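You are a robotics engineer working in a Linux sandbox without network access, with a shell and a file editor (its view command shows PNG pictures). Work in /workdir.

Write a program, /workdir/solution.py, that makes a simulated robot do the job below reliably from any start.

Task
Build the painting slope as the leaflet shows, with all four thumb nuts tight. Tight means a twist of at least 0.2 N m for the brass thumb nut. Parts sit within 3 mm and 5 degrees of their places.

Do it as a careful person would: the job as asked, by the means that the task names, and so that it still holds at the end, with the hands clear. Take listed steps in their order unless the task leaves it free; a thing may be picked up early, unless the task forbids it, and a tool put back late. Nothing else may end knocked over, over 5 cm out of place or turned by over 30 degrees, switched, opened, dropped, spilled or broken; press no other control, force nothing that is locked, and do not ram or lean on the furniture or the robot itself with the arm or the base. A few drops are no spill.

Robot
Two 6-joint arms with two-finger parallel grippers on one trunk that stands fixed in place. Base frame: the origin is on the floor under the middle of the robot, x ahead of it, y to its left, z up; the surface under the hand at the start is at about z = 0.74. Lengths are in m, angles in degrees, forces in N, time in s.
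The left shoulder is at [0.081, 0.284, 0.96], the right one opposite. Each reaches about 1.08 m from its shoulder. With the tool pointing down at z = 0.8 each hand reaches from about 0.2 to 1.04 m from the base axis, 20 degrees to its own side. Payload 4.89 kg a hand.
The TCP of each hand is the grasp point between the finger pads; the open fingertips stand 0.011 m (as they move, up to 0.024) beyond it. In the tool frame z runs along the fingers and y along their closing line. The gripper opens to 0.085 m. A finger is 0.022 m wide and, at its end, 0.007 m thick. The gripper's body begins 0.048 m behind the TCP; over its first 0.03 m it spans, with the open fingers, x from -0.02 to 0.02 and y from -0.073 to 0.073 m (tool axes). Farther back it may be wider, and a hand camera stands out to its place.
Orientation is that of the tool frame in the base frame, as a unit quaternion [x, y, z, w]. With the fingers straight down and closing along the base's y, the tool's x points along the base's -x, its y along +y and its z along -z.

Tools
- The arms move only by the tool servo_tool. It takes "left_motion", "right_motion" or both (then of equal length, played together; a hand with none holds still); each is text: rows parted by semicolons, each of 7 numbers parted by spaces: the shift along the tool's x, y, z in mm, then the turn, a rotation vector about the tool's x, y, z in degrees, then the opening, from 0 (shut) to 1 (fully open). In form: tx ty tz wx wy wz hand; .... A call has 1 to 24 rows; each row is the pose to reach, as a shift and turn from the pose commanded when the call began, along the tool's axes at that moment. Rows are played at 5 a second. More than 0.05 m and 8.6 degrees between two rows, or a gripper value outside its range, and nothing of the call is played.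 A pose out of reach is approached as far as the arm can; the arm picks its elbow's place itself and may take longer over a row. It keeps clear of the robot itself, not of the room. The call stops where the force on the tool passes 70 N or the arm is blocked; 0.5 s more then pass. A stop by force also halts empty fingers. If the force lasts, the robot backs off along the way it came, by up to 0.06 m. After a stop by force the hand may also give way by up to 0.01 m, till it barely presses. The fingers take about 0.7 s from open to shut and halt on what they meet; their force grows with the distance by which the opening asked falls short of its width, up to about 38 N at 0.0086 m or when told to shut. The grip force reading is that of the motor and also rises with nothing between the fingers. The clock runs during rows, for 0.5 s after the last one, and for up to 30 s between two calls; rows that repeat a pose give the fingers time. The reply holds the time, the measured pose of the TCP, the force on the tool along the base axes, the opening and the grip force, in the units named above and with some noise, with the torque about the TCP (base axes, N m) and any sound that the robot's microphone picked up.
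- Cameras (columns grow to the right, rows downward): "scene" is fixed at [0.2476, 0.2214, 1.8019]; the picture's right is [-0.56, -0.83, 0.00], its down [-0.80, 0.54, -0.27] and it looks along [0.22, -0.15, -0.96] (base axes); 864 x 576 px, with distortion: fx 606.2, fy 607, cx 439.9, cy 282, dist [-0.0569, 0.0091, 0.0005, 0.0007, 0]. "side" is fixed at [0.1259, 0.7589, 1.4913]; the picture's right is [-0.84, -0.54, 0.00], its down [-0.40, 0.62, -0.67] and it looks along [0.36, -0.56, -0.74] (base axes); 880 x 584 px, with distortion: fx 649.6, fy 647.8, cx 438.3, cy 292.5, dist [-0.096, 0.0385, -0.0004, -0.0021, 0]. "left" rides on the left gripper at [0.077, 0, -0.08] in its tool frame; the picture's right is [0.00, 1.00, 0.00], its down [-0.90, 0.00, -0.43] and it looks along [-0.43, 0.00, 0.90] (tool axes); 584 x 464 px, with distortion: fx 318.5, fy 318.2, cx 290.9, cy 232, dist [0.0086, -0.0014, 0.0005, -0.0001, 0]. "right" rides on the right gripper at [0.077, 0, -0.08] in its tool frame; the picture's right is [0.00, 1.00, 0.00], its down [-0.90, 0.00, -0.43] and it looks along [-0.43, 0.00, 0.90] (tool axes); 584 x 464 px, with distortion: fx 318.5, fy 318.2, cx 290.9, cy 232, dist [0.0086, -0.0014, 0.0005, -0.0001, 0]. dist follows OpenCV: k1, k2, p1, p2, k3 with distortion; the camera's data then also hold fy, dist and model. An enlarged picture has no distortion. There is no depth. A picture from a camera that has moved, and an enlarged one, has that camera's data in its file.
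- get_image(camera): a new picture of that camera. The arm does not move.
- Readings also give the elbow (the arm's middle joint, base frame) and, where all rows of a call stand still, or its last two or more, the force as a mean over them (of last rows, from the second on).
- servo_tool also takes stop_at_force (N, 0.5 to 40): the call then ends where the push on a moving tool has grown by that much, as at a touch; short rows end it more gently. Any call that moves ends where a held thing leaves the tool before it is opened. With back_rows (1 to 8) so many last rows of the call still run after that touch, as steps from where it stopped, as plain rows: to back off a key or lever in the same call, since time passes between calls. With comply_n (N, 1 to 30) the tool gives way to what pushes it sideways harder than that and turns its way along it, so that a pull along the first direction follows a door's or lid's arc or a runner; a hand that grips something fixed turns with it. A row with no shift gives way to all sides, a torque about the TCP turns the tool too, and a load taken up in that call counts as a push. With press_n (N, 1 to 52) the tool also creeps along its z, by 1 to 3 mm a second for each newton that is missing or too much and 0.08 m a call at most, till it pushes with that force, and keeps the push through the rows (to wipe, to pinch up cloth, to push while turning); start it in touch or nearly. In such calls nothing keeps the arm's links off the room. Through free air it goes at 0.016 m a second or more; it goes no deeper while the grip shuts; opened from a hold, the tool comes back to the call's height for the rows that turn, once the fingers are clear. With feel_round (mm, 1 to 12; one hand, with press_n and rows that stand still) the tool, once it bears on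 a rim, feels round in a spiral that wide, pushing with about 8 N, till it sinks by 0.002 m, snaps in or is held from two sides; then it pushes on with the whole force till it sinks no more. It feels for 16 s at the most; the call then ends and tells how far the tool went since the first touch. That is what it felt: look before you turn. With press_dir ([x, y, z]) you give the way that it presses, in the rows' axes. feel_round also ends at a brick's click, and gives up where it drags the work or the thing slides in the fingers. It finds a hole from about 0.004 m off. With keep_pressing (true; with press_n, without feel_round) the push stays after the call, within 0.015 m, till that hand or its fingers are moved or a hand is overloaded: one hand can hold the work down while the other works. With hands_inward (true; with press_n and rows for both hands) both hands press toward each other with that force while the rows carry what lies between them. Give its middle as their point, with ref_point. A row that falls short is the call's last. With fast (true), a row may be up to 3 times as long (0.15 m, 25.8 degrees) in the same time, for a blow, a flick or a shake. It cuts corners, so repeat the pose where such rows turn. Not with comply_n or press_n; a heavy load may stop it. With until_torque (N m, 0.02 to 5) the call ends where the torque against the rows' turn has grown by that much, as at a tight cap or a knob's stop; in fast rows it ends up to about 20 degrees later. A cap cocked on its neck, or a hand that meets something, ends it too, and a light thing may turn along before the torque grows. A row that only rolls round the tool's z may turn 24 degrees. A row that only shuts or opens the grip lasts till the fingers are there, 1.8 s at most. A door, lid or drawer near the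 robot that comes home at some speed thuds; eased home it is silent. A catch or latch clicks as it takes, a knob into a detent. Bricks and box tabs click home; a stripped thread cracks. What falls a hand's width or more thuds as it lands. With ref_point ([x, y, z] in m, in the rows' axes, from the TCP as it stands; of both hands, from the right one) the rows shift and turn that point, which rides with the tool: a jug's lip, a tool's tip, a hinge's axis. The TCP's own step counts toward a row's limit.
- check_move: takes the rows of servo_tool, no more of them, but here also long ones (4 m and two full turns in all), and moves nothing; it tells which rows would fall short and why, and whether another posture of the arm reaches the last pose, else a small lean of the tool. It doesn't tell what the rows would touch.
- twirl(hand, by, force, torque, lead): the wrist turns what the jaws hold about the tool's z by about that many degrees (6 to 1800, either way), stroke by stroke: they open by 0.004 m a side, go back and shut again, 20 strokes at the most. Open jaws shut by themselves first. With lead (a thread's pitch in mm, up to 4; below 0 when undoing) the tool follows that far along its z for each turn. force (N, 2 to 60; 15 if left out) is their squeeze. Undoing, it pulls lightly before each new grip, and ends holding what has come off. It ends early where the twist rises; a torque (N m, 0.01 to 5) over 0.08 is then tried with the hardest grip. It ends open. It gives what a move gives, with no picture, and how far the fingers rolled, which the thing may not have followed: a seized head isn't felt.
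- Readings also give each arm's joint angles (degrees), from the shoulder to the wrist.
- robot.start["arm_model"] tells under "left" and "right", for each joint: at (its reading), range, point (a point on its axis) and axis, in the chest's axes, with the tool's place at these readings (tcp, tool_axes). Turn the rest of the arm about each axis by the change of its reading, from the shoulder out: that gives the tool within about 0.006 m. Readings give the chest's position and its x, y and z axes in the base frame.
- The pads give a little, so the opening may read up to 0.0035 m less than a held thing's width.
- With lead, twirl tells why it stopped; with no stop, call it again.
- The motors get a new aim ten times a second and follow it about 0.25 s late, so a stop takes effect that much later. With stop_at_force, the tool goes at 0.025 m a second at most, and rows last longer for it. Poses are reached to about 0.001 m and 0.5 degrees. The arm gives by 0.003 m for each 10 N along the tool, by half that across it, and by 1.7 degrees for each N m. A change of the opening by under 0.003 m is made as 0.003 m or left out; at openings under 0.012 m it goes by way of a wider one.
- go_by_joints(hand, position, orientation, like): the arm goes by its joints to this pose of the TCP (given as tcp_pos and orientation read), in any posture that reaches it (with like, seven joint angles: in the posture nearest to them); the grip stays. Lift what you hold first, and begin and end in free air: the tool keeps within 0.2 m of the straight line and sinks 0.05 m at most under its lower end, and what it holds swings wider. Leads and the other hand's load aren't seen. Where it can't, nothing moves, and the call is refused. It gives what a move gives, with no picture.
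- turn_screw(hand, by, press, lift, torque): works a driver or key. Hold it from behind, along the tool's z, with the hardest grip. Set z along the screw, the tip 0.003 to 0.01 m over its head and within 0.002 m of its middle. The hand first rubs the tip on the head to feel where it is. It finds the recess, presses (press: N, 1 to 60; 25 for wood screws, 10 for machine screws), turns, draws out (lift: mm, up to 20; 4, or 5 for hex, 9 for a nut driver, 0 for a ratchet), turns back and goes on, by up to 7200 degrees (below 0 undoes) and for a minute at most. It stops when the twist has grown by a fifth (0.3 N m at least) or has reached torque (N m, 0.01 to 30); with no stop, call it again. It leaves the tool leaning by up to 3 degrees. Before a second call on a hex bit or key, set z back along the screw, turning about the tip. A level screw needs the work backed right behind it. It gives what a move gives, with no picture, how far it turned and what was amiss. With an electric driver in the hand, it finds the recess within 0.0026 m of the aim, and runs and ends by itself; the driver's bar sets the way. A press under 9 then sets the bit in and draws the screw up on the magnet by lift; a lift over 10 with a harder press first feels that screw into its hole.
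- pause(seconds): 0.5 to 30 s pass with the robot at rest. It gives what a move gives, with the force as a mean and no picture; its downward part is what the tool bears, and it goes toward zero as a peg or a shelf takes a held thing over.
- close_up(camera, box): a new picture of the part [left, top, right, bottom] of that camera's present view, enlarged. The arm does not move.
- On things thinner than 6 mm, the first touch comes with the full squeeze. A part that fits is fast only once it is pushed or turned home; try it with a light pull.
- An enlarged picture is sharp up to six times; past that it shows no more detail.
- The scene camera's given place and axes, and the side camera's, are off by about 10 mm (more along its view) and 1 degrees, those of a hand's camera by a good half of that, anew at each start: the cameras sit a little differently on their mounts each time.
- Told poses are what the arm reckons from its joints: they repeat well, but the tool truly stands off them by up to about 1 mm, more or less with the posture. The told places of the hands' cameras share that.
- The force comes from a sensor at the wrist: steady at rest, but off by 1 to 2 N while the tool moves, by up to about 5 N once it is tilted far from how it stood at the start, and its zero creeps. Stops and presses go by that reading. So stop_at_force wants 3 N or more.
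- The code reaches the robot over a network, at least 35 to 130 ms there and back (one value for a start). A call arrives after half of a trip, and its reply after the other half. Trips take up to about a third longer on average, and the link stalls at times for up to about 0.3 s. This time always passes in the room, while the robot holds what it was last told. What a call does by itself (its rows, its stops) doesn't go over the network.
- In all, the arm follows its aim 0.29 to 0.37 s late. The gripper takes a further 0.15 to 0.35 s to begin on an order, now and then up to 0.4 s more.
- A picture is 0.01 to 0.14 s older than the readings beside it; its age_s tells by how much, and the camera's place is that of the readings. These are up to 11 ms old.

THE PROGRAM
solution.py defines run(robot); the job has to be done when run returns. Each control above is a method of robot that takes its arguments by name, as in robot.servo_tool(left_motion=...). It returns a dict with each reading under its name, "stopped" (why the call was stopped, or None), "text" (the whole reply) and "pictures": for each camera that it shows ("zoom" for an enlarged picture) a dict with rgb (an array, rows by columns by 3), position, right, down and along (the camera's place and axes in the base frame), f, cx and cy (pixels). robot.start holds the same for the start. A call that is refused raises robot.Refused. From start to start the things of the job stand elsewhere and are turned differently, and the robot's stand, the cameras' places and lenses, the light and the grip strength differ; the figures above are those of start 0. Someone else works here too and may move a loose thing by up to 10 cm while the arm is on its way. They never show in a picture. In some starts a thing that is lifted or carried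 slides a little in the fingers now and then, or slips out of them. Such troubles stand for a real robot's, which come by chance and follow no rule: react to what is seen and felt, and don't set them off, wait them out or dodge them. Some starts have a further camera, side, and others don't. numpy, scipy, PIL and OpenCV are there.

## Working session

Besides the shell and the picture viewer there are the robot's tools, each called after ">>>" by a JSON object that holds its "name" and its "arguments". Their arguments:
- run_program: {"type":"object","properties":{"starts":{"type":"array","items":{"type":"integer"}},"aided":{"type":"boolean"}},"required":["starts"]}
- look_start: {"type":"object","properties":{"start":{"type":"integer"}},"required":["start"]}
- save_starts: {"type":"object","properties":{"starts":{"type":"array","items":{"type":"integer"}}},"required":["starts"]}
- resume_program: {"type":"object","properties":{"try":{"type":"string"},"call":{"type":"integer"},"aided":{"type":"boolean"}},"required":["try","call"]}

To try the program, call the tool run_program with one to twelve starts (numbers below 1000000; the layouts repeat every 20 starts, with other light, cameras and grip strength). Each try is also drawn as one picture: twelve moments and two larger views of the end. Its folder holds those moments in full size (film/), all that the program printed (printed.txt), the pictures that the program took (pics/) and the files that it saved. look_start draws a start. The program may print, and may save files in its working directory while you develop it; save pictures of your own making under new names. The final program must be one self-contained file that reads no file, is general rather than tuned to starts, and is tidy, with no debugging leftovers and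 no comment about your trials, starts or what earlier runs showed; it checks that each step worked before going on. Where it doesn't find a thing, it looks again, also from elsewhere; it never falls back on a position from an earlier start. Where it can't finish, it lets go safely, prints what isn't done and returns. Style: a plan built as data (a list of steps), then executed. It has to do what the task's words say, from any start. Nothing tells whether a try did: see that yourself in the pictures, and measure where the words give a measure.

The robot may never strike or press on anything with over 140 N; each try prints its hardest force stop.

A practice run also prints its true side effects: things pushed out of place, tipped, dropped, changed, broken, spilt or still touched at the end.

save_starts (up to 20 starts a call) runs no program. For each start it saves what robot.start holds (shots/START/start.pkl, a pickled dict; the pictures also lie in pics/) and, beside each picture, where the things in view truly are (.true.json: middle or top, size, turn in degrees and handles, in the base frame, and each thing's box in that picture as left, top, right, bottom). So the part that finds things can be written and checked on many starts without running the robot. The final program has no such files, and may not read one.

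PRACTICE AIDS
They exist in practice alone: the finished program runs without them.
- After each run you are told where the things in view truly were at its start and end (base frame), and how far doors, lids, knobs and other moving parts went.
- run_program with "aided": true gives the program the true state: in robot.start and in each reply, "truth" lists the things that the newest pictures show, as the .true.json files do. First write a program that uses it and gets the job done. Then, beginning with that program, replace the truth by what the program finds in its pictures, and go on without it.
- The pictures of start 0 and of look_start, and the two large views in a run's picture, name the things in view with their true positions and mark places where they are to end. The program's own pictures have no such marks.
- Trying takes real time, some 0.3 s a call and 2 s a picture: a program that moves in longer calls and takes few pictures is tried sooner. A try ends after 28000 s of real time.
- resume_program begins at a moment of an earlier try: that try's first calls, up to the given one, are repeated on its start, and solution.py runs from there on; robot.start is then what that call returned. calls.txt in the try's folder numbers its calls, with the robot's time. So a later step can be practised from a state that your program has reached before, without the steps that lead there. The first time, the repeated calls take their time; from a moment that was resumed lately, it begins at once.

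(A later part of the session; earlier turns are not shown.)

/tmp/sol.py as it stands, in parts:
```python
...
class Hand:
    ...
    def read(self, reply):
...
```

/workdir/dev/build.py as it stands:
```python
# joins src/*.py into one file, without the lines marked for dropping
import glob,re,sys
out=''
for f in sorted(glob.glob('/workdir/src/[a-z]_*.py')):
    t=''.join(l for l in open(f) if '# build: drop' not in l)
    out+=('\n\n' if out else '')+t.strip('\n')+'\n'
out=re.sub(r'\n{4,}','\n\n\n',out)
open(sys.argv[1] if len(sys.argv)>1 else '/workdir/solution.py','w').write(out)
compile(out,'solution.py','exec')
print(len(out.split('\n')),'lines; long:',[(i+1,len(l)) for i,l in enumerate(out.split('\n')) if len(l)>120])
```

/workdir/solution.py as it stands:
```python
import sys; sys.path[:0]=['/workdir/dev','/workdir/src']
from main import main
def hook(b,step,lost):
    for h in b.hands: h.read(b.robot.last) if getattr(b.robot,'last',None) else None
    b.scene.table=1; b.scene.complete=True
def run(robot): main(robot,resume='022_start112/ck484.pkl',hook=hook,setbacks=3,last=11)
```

```bash
cd /workdir && cat runs/026_start112/out.txt | cut -c1-220; grep -n -A3 twirl runs/026_start112/calls.log | cut -c1-330
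```

```text
== 10 thumb nut 1 call 484  real 0 cpu 1
inspected right nut 0.89 [ 388.82 -301.44  756.67] [-0.09 -0.07 -0.12] 3.14
grasp right 346.47 True 38 [ 0.    0.   20.03  0.    0.    0.  ] -0.0 3.14
again 0.86 0.82 [ 0.08  0.13  0.01  0.25 -0.67 -0.  ]
gap 25.2 26 [1.06 0.12 0.83]
held 0.98 0.99 [-0.14  0.27  0.36  0.45 -0.47  0.  ] 25.2 63
held 0.93 0.98 [-0.08 -0.02  0.12 -0.46  0.04  0.  ] 25.2 63
work 0.83 0.82 [ 0.88 -0.34 -0.96 -0.29 -0.27 -0.1 ]
off [-0.22 -0.03  0.83 -0.48  0.56  0.26]
held 0.95 0.99 [ 0.13 -0.05 -0.18 -0.35 -0.07  0.  ] 25.2 62
work 0.84 0.44 [ 0.07 -0.46 -0.22  0.01  0.03  0.  ]
off [ 0.18  0.75 -0.54 -0.48  0.15  0.27]
down [ 0.97  0.33 13.03  0.27  0.    0.  ] [ 1.5  1.8 -3.4]
down [-0.87 -0.77  7.45  0.78  0.    0.  ] [0.89 0.67 7.97]
twirl  [  -1.78   -0.72   26.03   -0.81   -0.11 -141.07] 38.4
twirl  [  -1.87    0.02   20.92   -0.28   -0.19 -140.91] 38.8
twirl the twist at the wrist rose to the torque asked for [ -2.47   0.09  22.32   0.2   -0.25 -35.32] 38.4
seated 0.81 0.97 [0.41 0.58 0.72 0.71 0.   0.  ]
thumb nut 1: in place
== 11 thumb nut 2 call 517  real 294 cpu 8
inspected right nut 0.88 [ 450.86 -336.68  756.9 ] [-1.16  0.18  0.23] 3.46
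grasp right 320.26 True 38 [ 0.    0.   20.03  0.    0.    0.  ] 0.0 3.46
again 0.87 0.86 [ 0.11 -0.05  0.09  0.23 -0.24  0.  ]
gap 26.0 26 [1.27 0.09 1.18]
held 0.98 0.98 [ 0.18  0.31  0.07  1.09 -0.93  0.  ] 26.0 65
held 0.97 1.0 [ 0.29 -0.19 -0.49 -1.03  0.16  0.  ] 26.0 66
work 0.79 0.62 [ 0.89 -0.54 -1.2  -0.08 -0.17 -0.07]
off [ 0.21 -0.74  1.18 -1.14  0.53 -0.08]
held 0.97 1.0 [-0.03  0.16  0.07  1.17 -0.15  0.  ] 26.0 65
work 0.82 0.36 [ 0.12 -0.11 -0.13  0.02 -0.05 -0.  ]
off [-0.09  0.2   0.81  1.02 -0.2  -0.07]
down [-0.19  0.21  7.34  0.45  0.    0.  ] [0.02 0.24 5.95]
down [-0.19  0.21  7.34  0.45  0.    0.  ] [0.02 0.24 5.95]
twirl  [   0.36    0.19   25.15   -1.62    0.72 -137.52] 38.8
twirl  [   0.57    0.75   20.24   -0.5    -0.69 -137.72] 38.4
twirl the twist at the wrist rose to the torque asked for [  0.89  -0.3   22.05   0.16   0.25 -54.84] 39.2
seated 0.84 0.97 [ 0.38  0.39 -0.12  0.32  0.    0.  ]
thumb nut 2: in place
== 12 thumb nut 3 call 549  real 542 cpu 16
19:503 181s(96.8) twirl ['right'] {'hand': 'right', 'by': 1800, 'force': 20, 'torque': 0.27, 'lead': 1} p[734.2, -65.4, 838.6] F[0.6, 0.1, 1.1] T[-0.01, 0.08, 0.0] g38.4/0N fingers rolled: 1070.0 | strokes: 7
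20-504 182s(1.5) servo_tool ['right'] {} p[734.1, -65.4, 838.6] F[1.0, 0.0, 0.9] T[0.0, 0.13, 0.01] g38.4/0N 
21-505 183s(0.6) servo_tool ['right'] {} p[734.1, -65.4, 838.6] F[1.0, 0.3, 0.7] T[-0.04, 0.14, 0.0] g38.4/0N 
22-506 185s(1.6) servo_tool ['right'] {} p[733.4, -63.8, 835.2] F[1.0, 0.6, 0.8] T[-0.09, 0.14, 0.01] g38.4/0N 
23:507 265s(80.7) twirl ['right'] {'hand': 'right', 'by': 1800, 'force': 20, 'torque': 0.27, 'lead': 1} p[733.3, -65.1, 833.4] F[0.9, 0.1, 0.9] T[-0.02, 0.13, 0.02] g38.8/0N fingers rolled: 1070.0 | strokes: 7
24-508 267s(1.3) servo_tool ['right'] {} p[733.3, -65.4, 833.5] F[1.1, 0.4, 0.7] T[-0.06, 0.16, 0.01] g38.8/0N 
25-509 267s(0.6) servo_tool ['right'] {} p[733.4, -65.5, 833.5] F[1.1, 0.3, 0.7] T[-0.04, 0.15, 0.01] g38.8/0N 
26-510 269s(1.7) servo_tool ['right'] {} p[733.5, -64.2, 834.6] F[1.2, 0.2, 1.0] T[-0.03, 0.16, 0.01] g38.8/0N 
27:511 289s(19.7) twirl ['right'] {'hand': 'right', 'by': 1800, 'force': 20, 'torque': 0.27, 'lead': 1} p[733.2, -66.0, 834.9] F[1.1, 0.0, 0.8] T[-0.01, 0.15, 0.01] g38.4/0N STOP the twist at the wrist rose to the torque asked for fingers rolled: 37.0 | strokes: 2
28-512 289s(0.6) servo_tool ['right'] {} p[733.2, -66.0, 834.9] F[0.9, -0.1, 0.7] T[0.0, 0.12, 0.0] g46.3/0N 
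29-513 290s(1.0) servo_tool ['right'] {'stop_at_force': 6} p[733.2, -66.1, 864.7] F[0.8, 0.1, 0.8] T[-0.02, 0.12, 0.01] g46.3/0N 
30-514 292s(1.4) servo_tool ['right'] {} p[703.3, -133.2, 963.0] F[0.9, 0.3, 0.8] T[-0.05, 0.12, 0.0] g85.3/0N 
--
51:535 411s(79.9) twirl ['right'] {'hand': 'right', 'by': 1800, 'force': 20, 'torque': 0.27, 'lead': 1} p[555.3, -47.5, 840.3] F[0.7, 0.0, 0.7] T[0.0, 0.09, 0.01] g38.8/0N fingers rolled: 1070.0 | strokes: 7
52-536 412s(1.4) servo_tool ['right'] {} p[555.3, -47.5, 840.3] F[0.8, -0.4, 0.7] T[0.05, 0.11, 0.01] g38.8/0N 
53-537 413s(0.5) servo_tool ['right'] {} p[555.3, -47.4, 840.3] F[1.0, -0.6, 0.6] T[0.09, 0.13, 0.02] g38.8/0N 
54-538 415s(1.7) servo_tool ['right'] {} p[555.4, -47.8, 837.8] F[1.0, 0.0, 0.7] T[-0.02, 0.13, 0.02] g38.8/0N 
55:539 510s(95.5) twirl ['right'] {'hand': 'right', 'by': 1800, 'force': 20, 'torque': 0.27, 'lead': 1} p[554.5, -47.3, 835.2] F[0.8, -0.2, 0.6] T[0.02, 0.1, 0.02] g38.4/0N fingers rolled: 1070.0 | strokes: 7
56-540 511s(1.2) servo_tool ['right'] {} p[554.7, -47.2, 835.4] F[0.9, 0.0, 0.8] T[0.0, 0.12, 0.01] g38.4/0N 
57-541 512s(0.5) servo_tool ['right'] {} p[554.7, -47.2, 835.3] F[0.8, -0.2, 0.9] T[0.03, 0.1, 0.01] g38.4/0N 
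58-542 513s(1.5) servo_tool ['right'] {} p[555.3, -47.3, 837.3] F[0.5, -0.6, 0.7] T[0.07, 0.05, 0.02] g38.4/0N 
59:543 536s(22.8) twirl ['right'] {'hand': 'right', 'by': 1800, 'force': 20, 'torque': 0.27, 'lead': 1} p[555.8, -47.0, 837.2] F[0.6, -0.4, 0.5] T[0.04, 0.06, 0.02] g39.2/0N STOP the twist at the wrist rose to the torque asked for fingers rolled: 54.0 | strokes: 2
60-544 537s(0.6) servo_tool ['right'] {} p[555.8, -47.0, 837.2] F[0.6, -0.4, 0.5] T[0.05, 0.07, 0.02] g47.2/0N 
61-545 538s(1.0) servo_tool ['right'] {'stop_at_force': 6} p[557.1, -47.2, 867.1] F[1.0, -0.2, 0.6] T[0.02, 0.13, 0.01] g47.2/0N 
62-546 539s(1.1) servo_tool ['right'] {} p[524.6, 22.3, 965.3] F[0.6, -0.5, 0.7] T[0.07, 0.07, 0.01] g85.3/0N 
```

```bash
cd /workdir && cat runs/023_start218/printed.txt | head -30; sed -n 240,420p runs/023_start218/calls.txt | awk '{print $1,$2,$4}' | tr '\n' ';' | cut -c1-4000; ls runs/023_start218
```

```text
cheek 1: in place
cheek 2: in place
tie bar: in place
slat 1: in place
slat 2: in place
slat 3: in place
slat 4: in place
slat 5: in place
thin rail: the thin rail does not go in
thin rail: the thin rail does not go in
thin rail: in place
thick ledge: in place
thumb nut 1: the right hand does not reach the nut
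thumb nut 1: the right arm has no free way
thumb nut 1: the right arm has no free way
thumb nut 1: the right arm has no free way
thumb nut 1: the right arm has no free way
thumb nut 1: the right arm has no free way
thumb nut 1: the right arm has no free way
thumb nut 1: the right arm has no free way
thumb nut 1: the right arm has no free way
thumb nut 1: the right arm has no free way
Not done: thumb nut 1, thumb nut 2, thumb nut 3, thumb nut 4
240 519.1 servo_tool;241 519.1 get_image;242 536.7 servo_tool;243 537.8 servo_tool;244 537.9 get_image;245 540.0 servo_tool;246 540.1 get_image;247 542.0 servo_tool;248 542.0 get_image;249 543.4 servo_tool;250 545.8 servo_tool;251 548.1 servo_tool;252 548.2 get_image;253 550.5 servo_tool;254 550.6 get_image;255 554.2 servo_tool;256 554.3 get_image;257 556.6 servo_tool;258 556.7 get_image;259 559.8 servo_tool;260 563.9 servo_tool;261 564.0 get_image;262 565.8 servo_tool;263 567.8 servo_tool;264 569.5 servo_tool;265 571.6 servo_tool;266 571.7 get_image;267 587.6 servo_tool;268 587.7 get_image;269 589.8 servo_tool;270 589.9 get_image;271 591.6 servo_tool;272 591.7 get_image;273 593.3 servo_tool;274 593.4 get_image;275 595.0 servo_tool;276 595.1 get_image;277 596.7 servo_tool;278 598.0 servo_tool;279 598.1 get_image;280 599.8 servo_tool;281 599.9 get_image;282 601.5 servo_tool;283 601.6 get_image;284 603.2 servo_tool;285 603.3 get_image;286 604.9 servo_tool;287 606.2 servo_tool;288 606.3 get_image;289 608.0 servo_tool;290 608.0 get_image;291 609.6 servo_tool;292 609.7 get_image;293 611.3 servo_tool;294 612.6 servo_tool;295 612.7 get_image;296 614.3 servo_tool;297 614.4 get_image;298 616.0 servo_tool;299 617.3 servo_tool;300 617.4 get_image;301 619.1 servo_tool;302 619.2 get_image;303 620.7 servo_tool;304 620.8 get_image;305 622.4 servo_tool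;306 623.5 pause;307 624.6 pause;308 626.9 servo_tool;309 627.0 get_image;310 628.4 servo_tool;311 648.0 servo_tool;312 651.0 servo_tool;313 653.1 servo_tool;314 654.6 servo_tool;315 657.0 servo_tool;316 658.5 servo_tool;317 662.1 servo_tool;318 665.6 servo_tool;319 665.7 get_image;320 668.5 servo_tool;321 668.6 get_image;322 671.5 servo_tool;323 671.6 get_image;324 674.2 servo_tool;325 674.3 get_image;326 678.9 servo_tool;327 683.0 servo_tool;328 683.1 get_image;329 685.9 servo_tool;330 686.0 get_image;331 688.9 servo_tool;332 689.0 get_image;333 691.6 servo_tool;334 691.7 get_image;335 702.5 servo_tool;336 702.6 get_image;337 705.2 servo_tool;338 705.3 get_image;339 709.2 servo_tool;340 709.3 get_image;341 711.7 servo_tool;342 711.8 get_image;343 714.1 servo_tool;344 714.2 get_image;345 716.6 servo_tool;346 716.7 get_image;347 720.6 servo_tool;348 720.7 get_image;349 723.3 servo_tool;350 723.4 get_image;351 741.9 servo_tool;352 746.5 servo_tool;353 746.6 get_image;354 748.9 servo_tool;355 749.0 get_image;356 751.8 servo_tool;357 755.9 servo_tool;358 756.0 get_image;359 757.8 servo_tool;360 759.8 servo_tool;361 761.3 servo_tool;362 763.5 servo_tool;363 763.5 get_image;364 781.9 servo_tool;365 784.7 servo_tool;366 784.8 get_image;367 786.8 servo_tool;368 786.9 get_image;369 788.6 servo_tool;370 788.7 get_image;371 790.4 servo_tool;372 790.5 get_image;373 792.0 servo_tool;374 792.1 get_image;375 793.7 servo_tool;376 795.0 servo_tool;377 795.1 get_image;378 796.7 servo_tool;379 796.8 get_image;380 798.3 servo_tool;381 799.6 servo_tool;382 799.8 get_image;383 801.3 servo_tool;384 801.4 get_image;385 803.0 servo_tool;386 804.3 servo_tool;387 804.4 get_image;388 806.1 servo_tool;389 806.2 get_image;390 807.8 servo_tool;391 807.9 get_image;392 809.5 servo_tool;393 809.6 get_image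;394 811.2 servo_tool;395 812.5 servo_tool;396 812.6 get_image;397 814.3 servo_tool;398 814.4 get_image;399 816.0 servo_tool;400 816.1 get_image;401 817.6 servo_tool;402 818.7 pause;403 819.8 pause;404 822.2 servo_tool;405 822.2 get_image;406 823.6 servo_tool;407 843.2 servo_tool;408 846.1 servo_tool;409 848.3 servo_tool;410 849.6 servo_tool;411 852.0 servo_tool;412 853.5 servo_tool;413 857.0 servo_tool;414 861.8 servo_tool;415 865.7 servo_tool;416 865.8 get_image;417 868.6 servo_tool;418 868.7 get_image;419 871.6 servo_tool;420 871.7 get_image;
calls.txt
film
film.png
pics
printed.txt
solution.py
```

```bash
cd /workdir && python dev/build.py && python dev/build.py /tmp/sol.py && python /tmp/unused.py; wc -l solution.py; python -c "import ast;ast.parse(open('solution.py').read())"
```

```text
1934 lines; long: []
1934 lines; long: []
def run
undefined set()
1933 solution.py
```

>>> {"name": "run_program", "arguments": {"starts": [300,301,302,303,305,307,309,311,312,315]}}

```text
start 300: the program did not end by itself; ended at 99 s after 54 calls; force stops 0; side effects: none; picture: runs/027_start300/film.png
truly, at the start (base frame, m): slope base middle [0.565, 0.105, 0.758], turned -90.0 degrees; sloping cheek middle [0.55, -0.07, 0.793], turned -90.0 degrees; sloping cheek middle [0.55, -0.125, 0.793], turned -90.0 degrees; notched tie bar middle [0.55, -0.175, 0.761], turned 0.0 degrees; beech slat middle [0.54, 0.268, 0.753], turned 0.0 degrees; beech slat middle [0.54, 0.317, 0.753], turned 0.0 degrees; beech slat middle [0.54, 0.366, 0.753], turned 0.0 degrees; beech slat middle [0.54, 0.415, 0.753], turned 0.0 degrees; beech slat middle [0.461, 0.486, 0.753], turned 171.0 degrees; thick ledge middle [0.415, 0.105, 0.761], turned -90.0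 degrees; thin rail middle [0.322, 0.246, 0.751], turned -92.0 degrees; brass thumb nut middle [0.4, -0.23, 0.756], turned 90.0 degrees; brass thumb nut middle [0.348, -0.138, 0.756], turned -74.0 degrees; brass thumb nut middle [0.53, -0.23, 0.756], turned 90.0 degrees; brass thumb nut middle [0.661, -0.214, 0.756], turned -143.0 degrees; grey drawing board middle [0.51, 0.11, 0.748], turned -90.0 degrees
truly, at the end (base frame, m): slope base middle [0.565, 0.105, 0.758], turned -90.0 degrees; sloping cheek middle [0.55, -0.07, 0.793], turned -90.0 degrees; sloping cheek middle [0.55, -0.125, 0.793], turned -90.0 degrees; notched tie bar middle [0.55, -0.175, 0.761], turned 0.0 degrees; beech slat middle [0.54, 0.268, 0.753], turned 0.0 degrees; beech slat middle [0.54, 0.317, 0.753], turned 0.0 degrees; beech slat middle [0.54, 0.366, 0.753], turned 0.0 degrees; beech slat middle [0.54, 0.415, 0.753], turned 0.0 degrees; beech slat middle [0.461, 0.486, 0.753], turned 171.0 degrees; thick ledge middle [0.415, 0.105, 0.761], turned -90.0 degrees; thin rail middle [0.322, 0.246, 0.751], turned -92.0 degrees; brass thumb nut middle [0.4, -0.23, 0.756], turned 90.0 degrees; brass thumb nut middle [0.348, -0.138, 0.756], turned -74.0 degrees; brass thumb nut middle [0.53, -0.23, 0.756], turned 90.0 degrees; brass thumb nut middle [0.661, -0.214, 0.756], turned -143.0 degrees; grey drawing board middle [0.51, 0.11, 0.748], turned -90.0 degrees

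start 301: the program ran to its end; ended at 1855 s after 525 calls; force stops 0; side effects: none; picture: runs/027_start301/film.png
truly, at the start (base frame, m): slope base middle [0.706, 0.096, 0.758], turned 18.0 degrees; sloping cheek middle [0.664, -0.065, 0.793], turned -89.0 degrees; sloping cheek middle [0.665, -0.12, 0.793], turned -89.0 degrees; notched tie bar middle [0.666, -0.17, 0.761], turned 1.0 degrees; beech slat middle [0.649, 0.272, 0.753], turned 1.0 degrees; beech slat middle [0.648, 0.321, 0.753], turned 1.0 degrees; beech slat middle [0.475, 0.314, 0.753], turned -83.0 degrees; beech slat middle [0.646, 0.419, 0.753], turned 1.0 degrees; beech slat middle [0.59, 0.502, 0.749], turned 1.0 degrees; thick ledge middle [0.526, 0.107, 0.761], turned -89.0 degrees; thin rail middle [0.473, 0.03, 0.755], turned -87.0 degrees; brass thumb nut middle [0.517, -0.228, 0.756], turned 91.0 degrees; brass thumb nut middle [0.446, -0.258, 0.752], turned -112.0 degrees; brass thumb nut middle [0.618, -0.231, 0.756], turned 105.0 degrees; brass thumb nut middle [0.737, -0.251, 0.756], turned 45.0 degrees; grey drawing board middle [0.621, 0.114, 0.748], turned -89.0 degrees
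truly, at the end (base frame, m): slope base middle [0.703, 0.097, 0.758], turned 18.0 degrees; sloping cheek middle [0.789, 0.124, 0.8], turned -163.0 degrees; sloping cheek middle [0.617, 0.07, 0.8], turned -162.0 degrees; notched tie bar middle [0.707, 0.084, 0.789], turned 18.0 degrees; beech slat middle [0.703, 0.098, 0.805], turned 18.0 degrees; beech slat middle [0.71, 0.073, 0.812], turned 18.0 degrees; beech slat middle [0.695, 0.124, 0.798], turned 18.0 degrees; beech slat middle [0.718, 0.048, 0.819], turned 18.0 degrees; beech slat middle [0.687, 0.149, 0.791], turned 18.0 degrees; thick ledge middle [0.678, 0.175, 0.795], turned 17.0 degrees; thin rail middle [0.727, 0.019, 0.825], turned 18.0 degrees; brass thumb nut middle [0.593, 0.148, 0.814], turned 113.0 degrees; brass thumb nut middle [0.813, 0.046, 0.838], turned -112.0 degrees; brass thumb nut middle [0.764, 0.202, 0.814], turned 127.0 degrees; brass thumb nut middle [0.642, -0.009, 0.838], turned 72.0 degrees; clear pane middle [0.605, -0.545, 0.777], turned -90.0 degrees
cheek 1: in place
cheek 2: in place
tie bar: in place
slat 1: in place
slat 2: in place
slat 3: in place
slat 4: in place
slat 5: in place
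thin rail: in place
thick ledge: in place
thumb nut 1: in place
thumb nut 2: in place
thumb nut 3: in place
thumb nut 4: in place
The painting slope is built.

start 302: the program did not end by itself; ended at 100 s after 55 calls; force stops 0; side effects: none; picture: runs/027_start302/film.png
truly, at the start (base frame, m): slope base middle [0.665, -0.045, 0.758], turned -90.0 degrees; sloping cheek middle [0.65, -0.22, 0.793], turned -90.0 degrees; sloping cheek middle [0.65, -0.275, 0.793], turned -90.0 degrees; notched tie bar middle [0.65, -0.325, 0.761], turned 0.0 degrees; beech slat middle [0.64, 0.118, 0.753], turned 0.0 degrees; beech slat middle [0.64, 0.167, 0.753], turned 0.0 degrees; beech slat middle [0.518, 0.215, 0.753], turned 174.0 degrees; beech slat middle [0.64, 0.265, 0.753], turned 0.0 degrees; beech slat middle [0.64, 0.314, 0.753], turned 0.0 degrees; thick ledge middle [0.515, -0.045, 0.761], turned -90.0 degrees; thin rail middle [0.462, -0.045, 0.755], turned -90.0 degrees; brass thumb nut middle [0.5, -0.38, 0.756], turned 90.0 degrees; brass thumb nut middle [0.443, -0.349, 0.756], turned 51.0 degrees; brass thumb nut middle [0.621, -0.372, 0.756], turned -103.0 degrees; brass thumb nut middle [0.597, -0.429, 0.749], turned -93.0 degrees; grey drawing board middle [0.61, -0.04, 0.748], turned -90.0 degrees
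truly, at the end (base frame, m): slope base middle [0.665, -0.045, 0.758], turned -90.0 degrees; sloping cheek middle [0.65, -0.22, 0.793], turned -90.0 degrees; sloping cheek middle [0.65, -0.275, 0.793], turned -90.0 degrees; notched tie bar middle [0.65, -0.325, 0.761], turned 0.0 degrees; beech slat middle [0.64, 0.118, 0.753], turned 0.0 degrees; beech slat middle [0.64, 0.167, 0.753], turned 0.0 degrees; beech slat middle [0.518, 0.215, 0.753], turned 174.0 degrees; beech slat middle [0.64, 0.265, 0.753], turned 0.0 degrees; beech slat middle [0.64, 0.314, 0.753], turned 0.0 degrees; thick ledge middle [0.515, -0.045, 0.761], turned -90.0 degrees; thin rail middle [0.462, -0.045, 0.755], turned -90.0 degrees; brass thumb nut middle [0.5, -0.38, 0.756], turned 90.0 degrees; brass thumb nut middle [0.443, -0.349, 0.756], turned 51.0 degrees; brass thumb nut middle [0.621, -0.372, 0.756], turned -103.0 degrees; brass thumb nut middle [0.597, -0.429, 0.749], turned -93.0 degrees; grey drawing board middle [0.61, -0.04, 0.748], turned -90.0 degrees

start 303: the program ran to its end; ended at 1634 s after 485 calls; force stops 0; side effects: none; picture: runs/027_start303/film.png
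truly, at the start (base frame, m): slope base middle [0.604, 0.018, 0.758], turned 9.0 degrees; sloping cheek middle [0.55, -0.17, 0.793], turned -90.0 degrees; sloping cheek middle [0.55, -0.225, 0.793], turned -90.0 degrees; notched tie bar middle [0.55, -0.275, 0.761], turned 0.0 degrees; beech slat middle [0.54, 0.168, 0.753], turned 0.0 degrees; beech slat middle [0.54, 0.217, 0.753], turned 0.0 degrees; beech slat middle [0.54, 0.266, 0.753], turned 0.0 degrees; beech slat middle [0.54, 0.315, 0.753], turned 0.0 degrees; beech slat middle [0.542, 0.426, 0.744], turned -11.0 degrees; thick ledge middle [0.415, 0.005, 0.761], turned -90.0 degrees; thin rail middle [0.362, 0.005, 0.755], turned -90.0 degrees; brass thumb nut middle [0.4, -0.33, 0.756], turned 90.0 degrees; brass thumb nut middle [0.681, -0.347, 0.756], turned 20.0 degrees; brass thumb nut middle [0.533, -0.358, 0.756], turned 125.0 degrees; brass thumb nut middle [0.63, -0.315, 0.756], turned 65.0 degrees; backing board middle [0.714, -0.645, 0.777], turned -90.0 degrees
truly, at the end (base frame, m): slope base middle [0.603, 0.018, 0.758], turned 8.0 degrees; sloping cheek middle [0.514, 0.005, 0.8], turned -172.0 degrees; sloping cheek middle [0.692, 0.031, 0.8], turned -172.0 degrees; notched tie bar middle [0.605, 0.005, 0.789], turned 8.0 degrees; beech slat middle [0.595, 0.072, 0.791], turned 8.0 degrees; beech slat middle [0.603, 0.02, 0.805], turned 8.0 degrees; beech slat middle [0.606, -0.006, 0.812], turned 8.0 degrees; beech slat middle [0.61, -0.033, 0.819], turned 8.0 degrees; beech slat middle [0.599, 0.046, 0.798], turned 8.0 degrees; thick ledge middle [0.591, 0.099, 0.795], turned 8.0 degrees; thin rail middle [0.614, -0.063, 0.825], turned -171.0 degrees; brass thumb nut middle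 [0.502, 0.086, 0.814], turned 103.0 degrees; brass thumb nut middle [0.704, -0.05, 0.838], turned 36.0 degrees; brass thumb nut middle [0.68, 0.112, 0.814], turned 136.0 degrees; brass thumb nut middle [0.526, -0.076, 0.838], turned 85.0 degrees; clear pane middle [0.505, -0.645, 0.777], turned -90.0 degrees
cheek 1: in place
cheek 2: in place
tie bar: in place
slat 1: in place
slat 2: in place
slat 3: in place
slat 4: in place
slat 5: in place
thin rail: in place
thick ledge: in place
thumb nut 1: in place
thumb nut 2: in place
thumb nut 3: in place
thumb nut 4: in place
The painting slope is built.

start 305: the program ran to its end; ended at 1786 s after 524 calls; force stops 0; side effects: none; picture: runs/027_start305/film.png
truly, at the start (base frame, m): slope base middle [0.665, 0.105, 0.758], turned -90.0 degrees; sloping cheek middle [0.65, -0.07, 0.793], turned -90.0 degrees; sloping cheek middle [0.65, -0.125, 0.793], turned -90.0 degrees; notched tie bar middle [0.777, -0.274, 0.761], turned 91.0 degrees; beech slat middle [0.64, 0.268, 0.753], turned 0.0 degrees; beech slat middle [0.64, 0.317, 0.753], turned 0.0 degrees; beech slat middle [0.64, 0.366, 0.753], turned 0.0 degrees; beech slat middle [0.64, 0.415, 0.753], turned 0.0 degrees; beech slat middle [0.716, 0.493, 0.753], turned 13.0 degrees; thick ledge middle [0.515, 0.105, 0.761], turned -90.0 degrees; thin rail middle [0.462, 0.105, 0.755], turned -90.0 degrees; brass thumb nut middle [0.5, -0.23, 0.756], turned 90.0 degrees; brass thumb nut middle [0.453, -0.113, 0.756], turned -177.0 degrees; brass thumb nut middle [0.601, -0.256, 0.756], turned 178.0 degrees; brass thumb nut middle [0.52, -0.132, 0.756], turned 159.0 degrees; grey drawing board middle [0.61, 0.11, 0.748], turned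 -90.0 degrees
truly, at the end (base frame, m): slope base middle [0.664, 0.104, 0.758], turned -90.0 degrees; sloping cheek middle [0.665, 0.194, 0.8], turned -90.0 degrees; sloping cheek middle [0.664, 0.015, 0.8], turned -90.0 degrees; notched tie bar middle [0.678, 0.104, 0.789], turned 90.0 degrees; beech slat middle [0.663, 0.104, 0.805], turned -90.0 degrees; beech slat middle [0.637, 0.104, 0.798], turned -90.0 degrees; beech slat middle [0.689, 0.104, 0.812], turned -90.0 degrees; beech slat middle [0.715, 0.104, 0.819], turned -90.0 degrees; beech slat middle [0.61, 0.104, 0.791], turned -90.0 degrees; thick ledge middle [0.583, 0.104, 0.795], turned -90.0 degrees; thin rail middle [0.746, 0.104, 0.825], turned -90.0 degrees; brass thumb nut middle [0.582, 0.015, 0.814], turned 112.0 degrees; brass thumb nut middle [0.583, 0.194, 0.814], turned -158.0 degrees; brass thumb nut middle [0.747, 0.194, 0.838], turned -155.0 degrees; brass thumb nut middle [0.746, 0.014, 0.838], turned -167.0 degrees; clear pane middle [0.605, -0.545, 0.777], turned -90.0 degrees
cheek 1: in place
cheek 2: in place
tie bar: in place
slat 1: in place
slat 2: in place
slat 3: the slat is no longer where it was seen
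slat 3: in place
slat 4: in place
slat 5: in place
thin rail: in place
thick ledge: in place
thumb nut 1: in place
thumb nut 2: in place
thumb nut 3: in place
thumb nut 4: in place
The painting slope is built.

start 307: the program ran to its end; ended at 1851 s after 535 calls; force stops 0; side effects: none; picture: runs/027_start307/film.png
truly, at the start (base frame, m): slope base middle [0.752, -0.018, 0.757], turned 93.0 degrees; sloping cheek middle [0.65, -0.17, 0.793], turned -90.0 degrees; sloping cheek middle [0.65, -0.225, 0.793], turned -90.0 degrees; notched tie bar middle [0.65, -0.275, 0.761], turned 0.0 degrees; beech slat middle [0.64, 0.168, 0.753], turned 0.0 degrees; beech slat middle [0.64, 0.217, 0.753], turned 0.0 degrees; beech slat middle [0.64, 0.266, 0.753], turned 0.0 degrees; beech slat middle [0.64, 0.315, 0.753], turned 0.0 degrees; beech slat middle [0.64, 0.364, 0.753], turned 0.0 degrees; thick ledge middle [0.512, 0.022, 0.761], turned 84.0 degrees; thin rail middle [0.462, 0.005, 0.755], turned -90.0 degrees; brass thumb nut middle [0.5, -0.33, 0.756], turned 90.0 degrees; brass thumb nut middle [0.743, -0.329, 0.756], turned 27.0 degrees; brass thumb nut middle [0.605, -0.368, 0.756], turned 0.0 degrees; brass thumb nut middle [0.795, -0.317, 0.749], turned 89.0 degrees; grey drawing board middle [0.61, 0.01, 0.748], turned -90.0 degrees
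truly, at the end (base frame, m): slope base middle [0.753, -0.018, 0.757], turned 94.0 degrees; sloping cheek middle [0.759, -0.108, 0.799], turned -87.0 degrees; sloping cheek middle [0.748, 0.072, 0.799], turned -87.0 degrees; notched tie bar middle [0.767, -0.017, 0.787], turned 94.0 degrees; beech slat middle [0.699, -0.021, 0.791], turned -87.0 degrees; beech slat middle [0.726, -0.019, 0.797], turned -87.0 degrees; beech slat middle [0.752, -0.018, 0.804], turned -87.0 degrees; beech slat middle [0.778, -0.017, 0.811], turned -87.0 degrees; beech slat middle [0.805, -0.015, 0.817], turned -87.0 degrees; thick ledge middle [0.672, -0.023, 0.795], turned -86.0 degrees; thin rail middle [0.836, -0.014, 0.822], turned -86.0 degrees; brass thumb nut middle [0.677, -0.112, 0.814], turned 118.0 degrees; brass thumb nut middle [0.842, -0.103, 0.835], turned 54.0 degrees; brass thumb nut middle [0.666, 0.067, 0.814], turned 27.0 degrees; brass thumb nut middle [0.831, 0.077, 0.835], turned 107.0 degrees; clear pane middle [0.605, -0.645, 0.777], turned -90.0 degrees
cheek 1: in place
cheek 2: in place
tie bar: in place
slat 1: in place
slat 2: in place
slat 3: in place
slat 4: in place
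slat 5: in place
thin rail: in place
thick ledge: the part is not right in its place
thick ledge: in place
thumb nut 1: in place
thumb nut 2: in place
thumb nut 3: in place
thumb nut 4: in place
The painting slope is built.

start 309: the program ran to its end; ended at 1793 s after 538 calls; force stops 0; side effects: none; picture: runs/027_start309/film.png
truly, at the start (base frame, m): slope base middle [0.565, 0.105, 0.758], turned -90.0 degrees; sloping cheek middle [0.55, -0.07, 0.793], turned -90.0 degrees; sloping cheek middle [0.55, -0.125, 0.793], turned -90.0 degrees; notched tie bar middle [0.695, -0.177, 0.752], turned -91.0 degrees; beech slat middle [0.54, 0.268, 0.753], turned 0.0 degrees; beech slat middle [0.54, 0.317, 0.753], turned 0.0 degrees; beech slat middle [0.54, 0.366, 0.753], turned 0.0 degrees; beech slat middle [0.628, 0.514, 0.744], turned 4.0 degrees; beech slat middle [0.54, 0.464, 0.753], turned 0.0 degrees; thick ledge middle [0.415, 0.105, 0.761], turned -90.0 degrees; thin rail middle [0.342, 0.18, 0.755], turned 88.0 degrees; brass thumb nut middle [0.4, -0.23, 0.756], turned 90.0 degrees; brass thumb nut middle [0.458, -0.164, 0.756], turned 90.0 degrees; brass thumb nut middle [0.528, -0.267, 0.756], turned -141.0 degrees; brass thumb nut middle [0.339, -0.201, 0.756], turned 128.0 degrees; leaflet middle [0.819, 0.194, 0.873], turned -87.0 degrees
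truly, at the end (base frame, m): slope base middle [0.566, 0.106, 0.758], turned -90.0 degrees; sloping cheek middle [0.566, 0.196, 0.8], turned -90.0 degrees; sloping cheek middle [0.565, 0.016, 0.8], turned -90.0 degrees; notched tie bar middle [0.579, 0.106, 0.789], turned -90.0 degrees; beech slat middle [0.564, 0.106, 0.805], turned -90.0 degrees; beech slat middle [0.59, 0.106, 0.812], turned -90.0 degrees; beech slat middle [0.617, 0.105, 0.819], turned -90.0 degrees; beech slat middle [0.538, 0.106, 0.798], turned -90.0 degrees; beech slat middle [0.511, 0.107, 0.791], turned -90.0 degrees; thick ledge middle [0.484, 0.107, 0.795], turned -90.0 degrees; thin rail middle [0.647, 0.105, 0.825], turned -90.0 degrees; brass thumb nut middle [0.484, 0.197, 0.814], turned 111.0 degrees; brass thumb nut middle [0.647, 0.016, 0.838], turned 117.0 degrees; brass thumb nut middle [0.648, 0.195, 0.838], turned -120.0 degrees; brass thumb nut middle [0.483, 0.017, 0.814], turned 149.0 degrees; blue painting shirt middle [0.545, 0.65, 0.77], its own corners (two of the hem, then the upper outer ends) [[0.622, 0.629, 0.742], [0.556, 0.679, 0.744], [0.557, 0.736, 0.741], [0.6, 0.561, 0.741]], the middle of its top edge [0.446, 0.675, 0.749], 18% lying open
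cheek 1: in place
cheek 2: in place
tie bar: in place
slat 1: in place
slat 2: in place
slat 3: in place
slat 4: in place
slat 5: the slat is not where it was seen
slat 5: in place
thin rail: in place
thick ledge: in place
thumb nut 1: in place
thumb nut 2: in place
thumb nut 3: in place
thumb nut 4: in place
The painting slope is built.

start 311: the program ran to its end; ended at 1891 s after 546 calls; force stops 0; side effects: none; picture: runs/027_start311/film.png
truly, at the start (base frame, m): slope base middle [0.715, 0.105, 0.758], turned -90.0 degrees; sloping cheek middle [0.7, -0.07, 0.793], turned -90.0 degrees; sloping cheek middle [0.7, -0.125, 0.793], turned -90.0 degrees; notched tie bar middle [0.743, -0.176, 0.761], turned 0.0 degrees; beech slat middle [0.724, 0.267, 0.753], turned -6.0 degrees; beech slat middle [0.607, 0.314, 0.753], turned 179.0 degrees; beech slat middle [0.803, 0.365, 0.753], turned -3.0 degrees; beech slat middle [0.69, 0.415, 0.753], turned 0.0 degrees; beech slat middle [0.756, 0.493, 0.753], turned -173.0 degrees; thick ledge middle [0.565, 0.105, 0.761], turned -90.0 degrees; thin rail middle [0.512, 0.105, 0.755], turned -90.0 degrees; brass thumb nut middle [0.55, -0.23, 0.756], turned 90.0 degrees; brass thumb nut middle [0.795, -0.28, 0.749], turned -60.0 degrees; brass thumb nut middle [0.682, -0.219, 0.756], turned -172.0 degrees; brass thumb nut middle [0.51, -0.042, 0.756], turned -20.0 degrees; grey drawing board middle [0.66, 0.11, 0.748], turned -90.0 degrees
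truly, at the end (base frame, m): slope base middle [0.715, 0.105, 0.758], turned -90.0 degrees; sloping cheek middle [0.715, 0.195, 0.8], turned -90.0 degrees; sloping cheek middle [0.715, 0.015, 0.8], turned -90.0 degrees; notched tie bar middle [0.728, 0.105, 0.789], turned 90.0 degrees; beech slat middle [0.687, 0.105, 0.798], turned -90.0 degrees; beech slat middle [0.713, 0.104, 0.805], turned 90.0 degrees; beech slat middle [0.739, 0.104, 0.812], turned -90.0 degrees; beech slat middle [0.766, 0.104, 0.819], turned -90.0 degrees; beech slat middle [0.66, 0.105, 0.791], turned 90.0 degrees; thick ledge middle [0.633, 0.105, 0.795], turned -90.0 degrees; thin rail middle [0.797, 0.104, 0.825], turned -90.0 degrees; brass thumb nut middle [0.633, 0.015, 0.814], turned 116.0 degrees; brass thumb nut middle [0.797, 0.194, 0.838], turned -25.0 degrees; brass thumb nut middle [0.797, 0.014, 0.838], turned -146.0 degrees; brass thumb nut middle [0.633, 0.195, 0.814], turned 12.0 degrees; clear pane middle [0.655, -0.545, 0.777], turned -90.0 degrees
cheek 1: in place
cheek 2: in place
tie bar: in place
slat 1: in place
slat 2: in place
slat 3: in place
slat 4: in place
slat 5: the slat is not where it was seen
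slat 5: in place
thin rail: in place
thick ledge: in place
thumb nut 1: in place
thumb nut 2: in place
thumb nut 3: in place
thumb nut 4: in place
The painting slope is built.

start 312: the program ran to its end; ended at 2405 s after 835 calls; force stops 0; side effects: none; picture: runs/027_start312/film.png
truly, at the start (base frame, m): slope base middle [0.649, 0.025, 0.757], turned -5.0 degrees; sloping cheek middle [0.599, -0.175, 0.793], turned -89.0 degrees; sloping cheek middle [0.6, -0.23, 0.793], turned -89.0 degrees; notched tie bar middle [0.601, -0.28, 0.761], turned 1.0 degrees; beech slat middle [0.586, 0.162, 0.753], turned 1.0 degrees; beech slat middle [0.586, 0.211, 0.753], turned 1.0 degrees; beech slat middle [0.585, 0.26, 0.753], turned 1.0 degrees; beech slat middle [0.585, 0.309, 0.753], turned 1.0 degrees; beech slat middle [0.584, 0.358, 0.753], turned 1.0 degrees; thick ledge middle [0.463, -0.002, 0.761], turned -89.0 degrees; thin rail middle [0.41, -0.002, 0.755], turned -89.0 degrees; brass thumb nut middle [0.451, -0.337, 0.756], turned 91.0 degrees; brass thumb nut middle [0.656, -0.336, 0.756], turned 95.0 degrees; brass thumb nut middle [0.581, -0.336, 0.756], turned 91.0 degrees; brass thumb nut middle [0.389, -0.302, 0.756], turned -13.0 degrees; grey drawing board middle [0.558, 0.004, 0.748], turned -89.0 degrees
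truly, at the end (base frame, m): slope base middle [0.65, 0.029, 0.757], turned -4.0 degrees; sloping cheek middle [0.741, 0.023, 0.798], turned -4.0 degrees; sloping cheek middle [0.561, 0.035, 0.8], turned -4.0 degrees; notched tie bar middle [0.652, 0.042, 0.788], turned -4.0 degrees; beech slat middle [0.651, 0.027, 0.804], turned -4.0 degrees; beech slat middle [0.653, 0.053, 0.811], turned -4.0 degrees; beech slat middle [0.655, 0.08, 0.818], turned -4.0 degrees; beech slat middle [0.649, 0.001, 0.797], turned -4.0 degrees; beech slat middle [0.648, -0.025, 0.79], turned -4.0 degrees; thick ledge middle [0.646, -0.053, 0.794], turned 177.0 degrees; thin rail middle [0.657, 0.11, 0.824], turned -4.0 degrees; brass thumb nut middle [0.556, -0.047, 0.814], turned 106.0 degrees; brass thumb nut middle [0.567, 0.117, 0.838], turned 57.0 degrees; brass thumb nut middle [0.746, 0.105, 0.836], turned 97.0 degrees; brass thumb nut middle [0.735, -0.059, 0.812], turned 10.0 degrees; clear pane middle [0.555, -0.645, 0.777], turned -90.0 degrees
cheek 1: in place
cheek 2: in place
tie bar: in place
slat 1: the left arm was stopped: stopped in row 5 (left hand): the held thing left the tool; the commanded pose is now the measured one
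slat 1: in place
slat 2: in place
slat 3: the left arm was stopped: stopped in row 5 (left hand): the held thing left the tool; the commanded pose is now the measured one
slat 3: in place
slat 4: in place
slat 5: in place
thin rail: in place
thick ledge: in place
thumb nut 1: in place
thumb nut 2: the nut did not come up
thumb nut 2: in place
thumb nut 3: the nut did not come up
thumb nut 3: in place
thumb nut 4: the right arm was stopped: stopped in row 4 (right hand): the held thing left the tool; the commanded pose is now the measured one
thumb nut 4: the nut did not come up
thumb nut 4: in place
The painting slope is built.

start 315: the program ran to its end; ended at 1969 s after 655 calls; force stops 0; side effects: none; picture: runs/027_start315/film.png
truly, at the start (base frame, m): slope base middle [0.621, 0.057, 0.758], turned -90.0 degrees; sloping cheek middle [0.607, -0.118, 0.793], turned -90.0 degrees; sloping cheek middle [0.607, -0.173, 0.793], turned -90.0 degrees; notched tie bar middle [0.372, -0.331, 0.745], turned 95.0 degrees; beech slat middle [0.595, 0.22, 0.753], turned 0.0 degrees; beech slat middle [0.594, 0.269, 0.753], turned 0.0 degrees; beech slat middle [0.594, 0.318, 0.753], turned 0.0 degrees; beech slat middle [0.594, 0.367, 0.753], turned 0.0 degrees; beech slat middle [0.594, 0.416, 0.753], turned 0.0 degrees; thick ledge middle [0.471, 0.056, 0.761], turned -90.0 degrees; thin rail middle [0.418, 0.056, 0.755], turned -90.0 degrees; brass thumb nut middle [0.458, -0.279, 0.756], turned 90.0 degrees; brass thumb nut middle [0.522, -0.253, 0.756], turned 136.0 degrees; brass thumb nut middle [0.588, -0.278, 0.756], turned 90.0 degrees; brass thumb nut middle [0.63, -0.212, 0.756], turned -163.0 degrees; grey drawing board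 middle [0.566, 0.062, 0.748], turned -90.0 degrees
truly, at the end (base frame, m): slope base middle [0.621, 0.057, 0.758], turned -90.0 degrees; sloping cheek middle [0.62, 0.147, 0.8], turned -90.0 degrees; sloping cheek middle [0.622, -0.033, 0.8], turned -90.0 degrees; notched tie bar middle [0.634, 0.057, 0.789], turned -90.0 degrees; beech slat middle [0.567, 0.057, 0.791], turned -89.0 degrees; beech slat middle [0.593, 0.057, 0.798], turned -89.0 degrees; beech slat middle [0.619, 0.057, 0.805], turned -89.0 degrees; beech slat middle [0.645, 0.057, 0.812], turned -89.0 degrees; beech slat middle [0.672, 0.057, 0.819], turned -89.0 degrees; thick ledge middle [0.539, 0.056, 0.795], turned -89.0 degrees; thin rail middle [0.703, 0.058, 0.825], turned -89.0 degrees; brass thumb nut middle [0.54, -0.033, 0.814], turned 111.0 degrees; brass thumb nut middle [0.538, 0.146, 0.814], turned 161.0 degrees; brass thumb nut middle [0.704, -0.032, 0.838], turned 150.0 degrees; brass thumb nut middle [0.702, 0.148, 0.838], turned -139.0 degrees; clear pane middle [0.555, -0.595, 0.777], turned -90.0 degrees
cheek 1: in place
cheek 2: in place
tie bar: in place
slat 1: in place
slat 2: the slat is no longer where it was seen
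slat 2: in place
slat 3: in place
slat 4: in place
slat 5: the left arm was stopped: stopped in row 2 (left hand): the held thing left the tool; the commanded pose is now the measured one
slat 5: in place
thin rail: in place
thick ledge: in place
thumb nut 1: in place
thumb nut 2: in place
thumb nut 3: the right arm was stopped: stopped in row 1 (right hand): the held thing left the tool; the commanded pose is now the measured one
thumb nut 3: in place
thumb nut 4: in place
The painting slope is built.
```

```bash
cd /workdir; for s in 300 302; do ls -la runs/027_start$s; cat runs/027_start$s/printed.txt; tail -5 runs/027_start$s/calls.txt; ls -la --time-style=full-iso runs/027_start$s/pics | tail -4; done; free -m; cat /sys/fs/cgroup/memory.max /sys/fs/cgroup/memory.peak /sys/fs/cgroup/memory.events 2>/dev/null; dmesg 2>/dev/null | tail; ps aux --sort=-rss | head
```

```text
total 1808
drwxr-xr-x  4 agent agent    4096 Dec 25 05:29 .
drwxr-xr-x 90 agent agent    4096 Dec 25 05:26 ..
-rw-r--r--  1 agent agent    1086 Jan  1  1970 calls.txt
drwxr-xr-x  2 agent agent    4096 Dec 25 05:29 film
-rw-r--r--  1 agent agent 1729258 Jan  1  1970 film.png
drwxr-xr-x  2 agent agent    4096 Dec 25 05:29 pics
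-rw-r--r--  1 agent agent       0 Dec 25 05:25 printed.txt
-rw-r--r--  1 agent agent   97073 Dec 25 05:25 solution.py
50 92.3 s get_image
51 96.3 s servo_tool
52 96.3 s get_image
53 98.9 s servo_tool
54 99.0 s get_image
-rw-r--r-- 1 agent agent    275 1970-01-01 00:00:00.000000000 +0000 065_right.json
-rw-r--r-- 1 agent agent 410477 1970-01-01 00:00:00.000000000 +0000 065_right.png
-rw-r--r-- 1 agent agent    277 1970-01-01 00:00:00.000000000 +0000 068_right.json
-rw-r--r-- 1 agent agent 428878 1970-01-01 00:00:00.000000000 +0000 068_right.png
total 1800
drwxr-xr-x  4 agent agent    4096 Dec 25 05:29 .
drwxr-xr-x 90 agent agent    4096 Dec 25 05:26 ..
-rw-r--r--  1 agent agent    1109 Jan  1  1970 calls.txt
drwxr-xr-x  2 agent agent    4096 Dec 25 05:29 film
-rw-r--r--  1 agent agent 1724167 Jan  1  1970 film.png
drwxr-xr-x  2 agent agent    4096 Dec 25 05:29 pics
-rw-r--r--  1 agent agent       0 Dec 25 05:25 printed.txt
-rw-r--r--  1 agent agent   97073 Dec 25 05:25 solution.py
51 93.8 s get_image
52 97.7 s servo_tool
53 97.8 s get_image
54 100.3 s servo_tool
55 100.4 s get_image
-rw-r--r-- 1 agent agent    278 1970-01-01 00:00:00.000000000 +0000 068_right.json
-rw-r--r-- 1 agent agent 336544 1970-01-01 00:00:00.000000000 +0000 068_right.png
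-rw-r--r-- 1 agent agent    277 1970-01-01 00:00:00.000000000 +0000 070_right.json
-rw-r--r-- 1 agent agent 371311 1970-01-01 00:00:00.000000000 +0000 070_right.png
               total        used        free      shared  buff/cache   available
Mem:            3984         355        3569          13         298        3628
Swap:              0           0           0
USER       PID %CPU %MEM    VSZ   RSS TTY      STAT START   TIME COMMAND
root         1  0.4  0.3  67188 15008 ?        S<Ll Dec24   2:51 /process_api --firecracker-init --addr 0.0.0.0:2024 --max-ws-buffer-size 32768 --block-local-connections --log-vsock-port 5002 --control-vsock-port 5001 --listen-vsock-port 2024 --tcp-readiness-only --auth-required
agent     7408  0.0  0.1   7112  4228 ?        R    06:14   0:00 ps aux --sort=-rss
agent      444  0.0  0.0   6204  3444 ?        Ss   Dec24   0:00 bash /dev/fd/3
agent     7390  0.0  0.0   6204  3436 ?        S    06:14   0:00 bash /dev/fd/3
agent     7385  0.0  0.0   7696  3292 ?        S    06:14   0:00 sleep 10
agent     7409  0.0  0.0   7696  3168 ?        S    06:14   0:00 head
agent     7391  0.0  0.0   5944  3012 ?        S    06:14   0:00 bash /dev/fd/3
agent     3157  0.0  0.0   5928  2704 ?        S    Dec24   0:05 bash /dev/fd/3
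```

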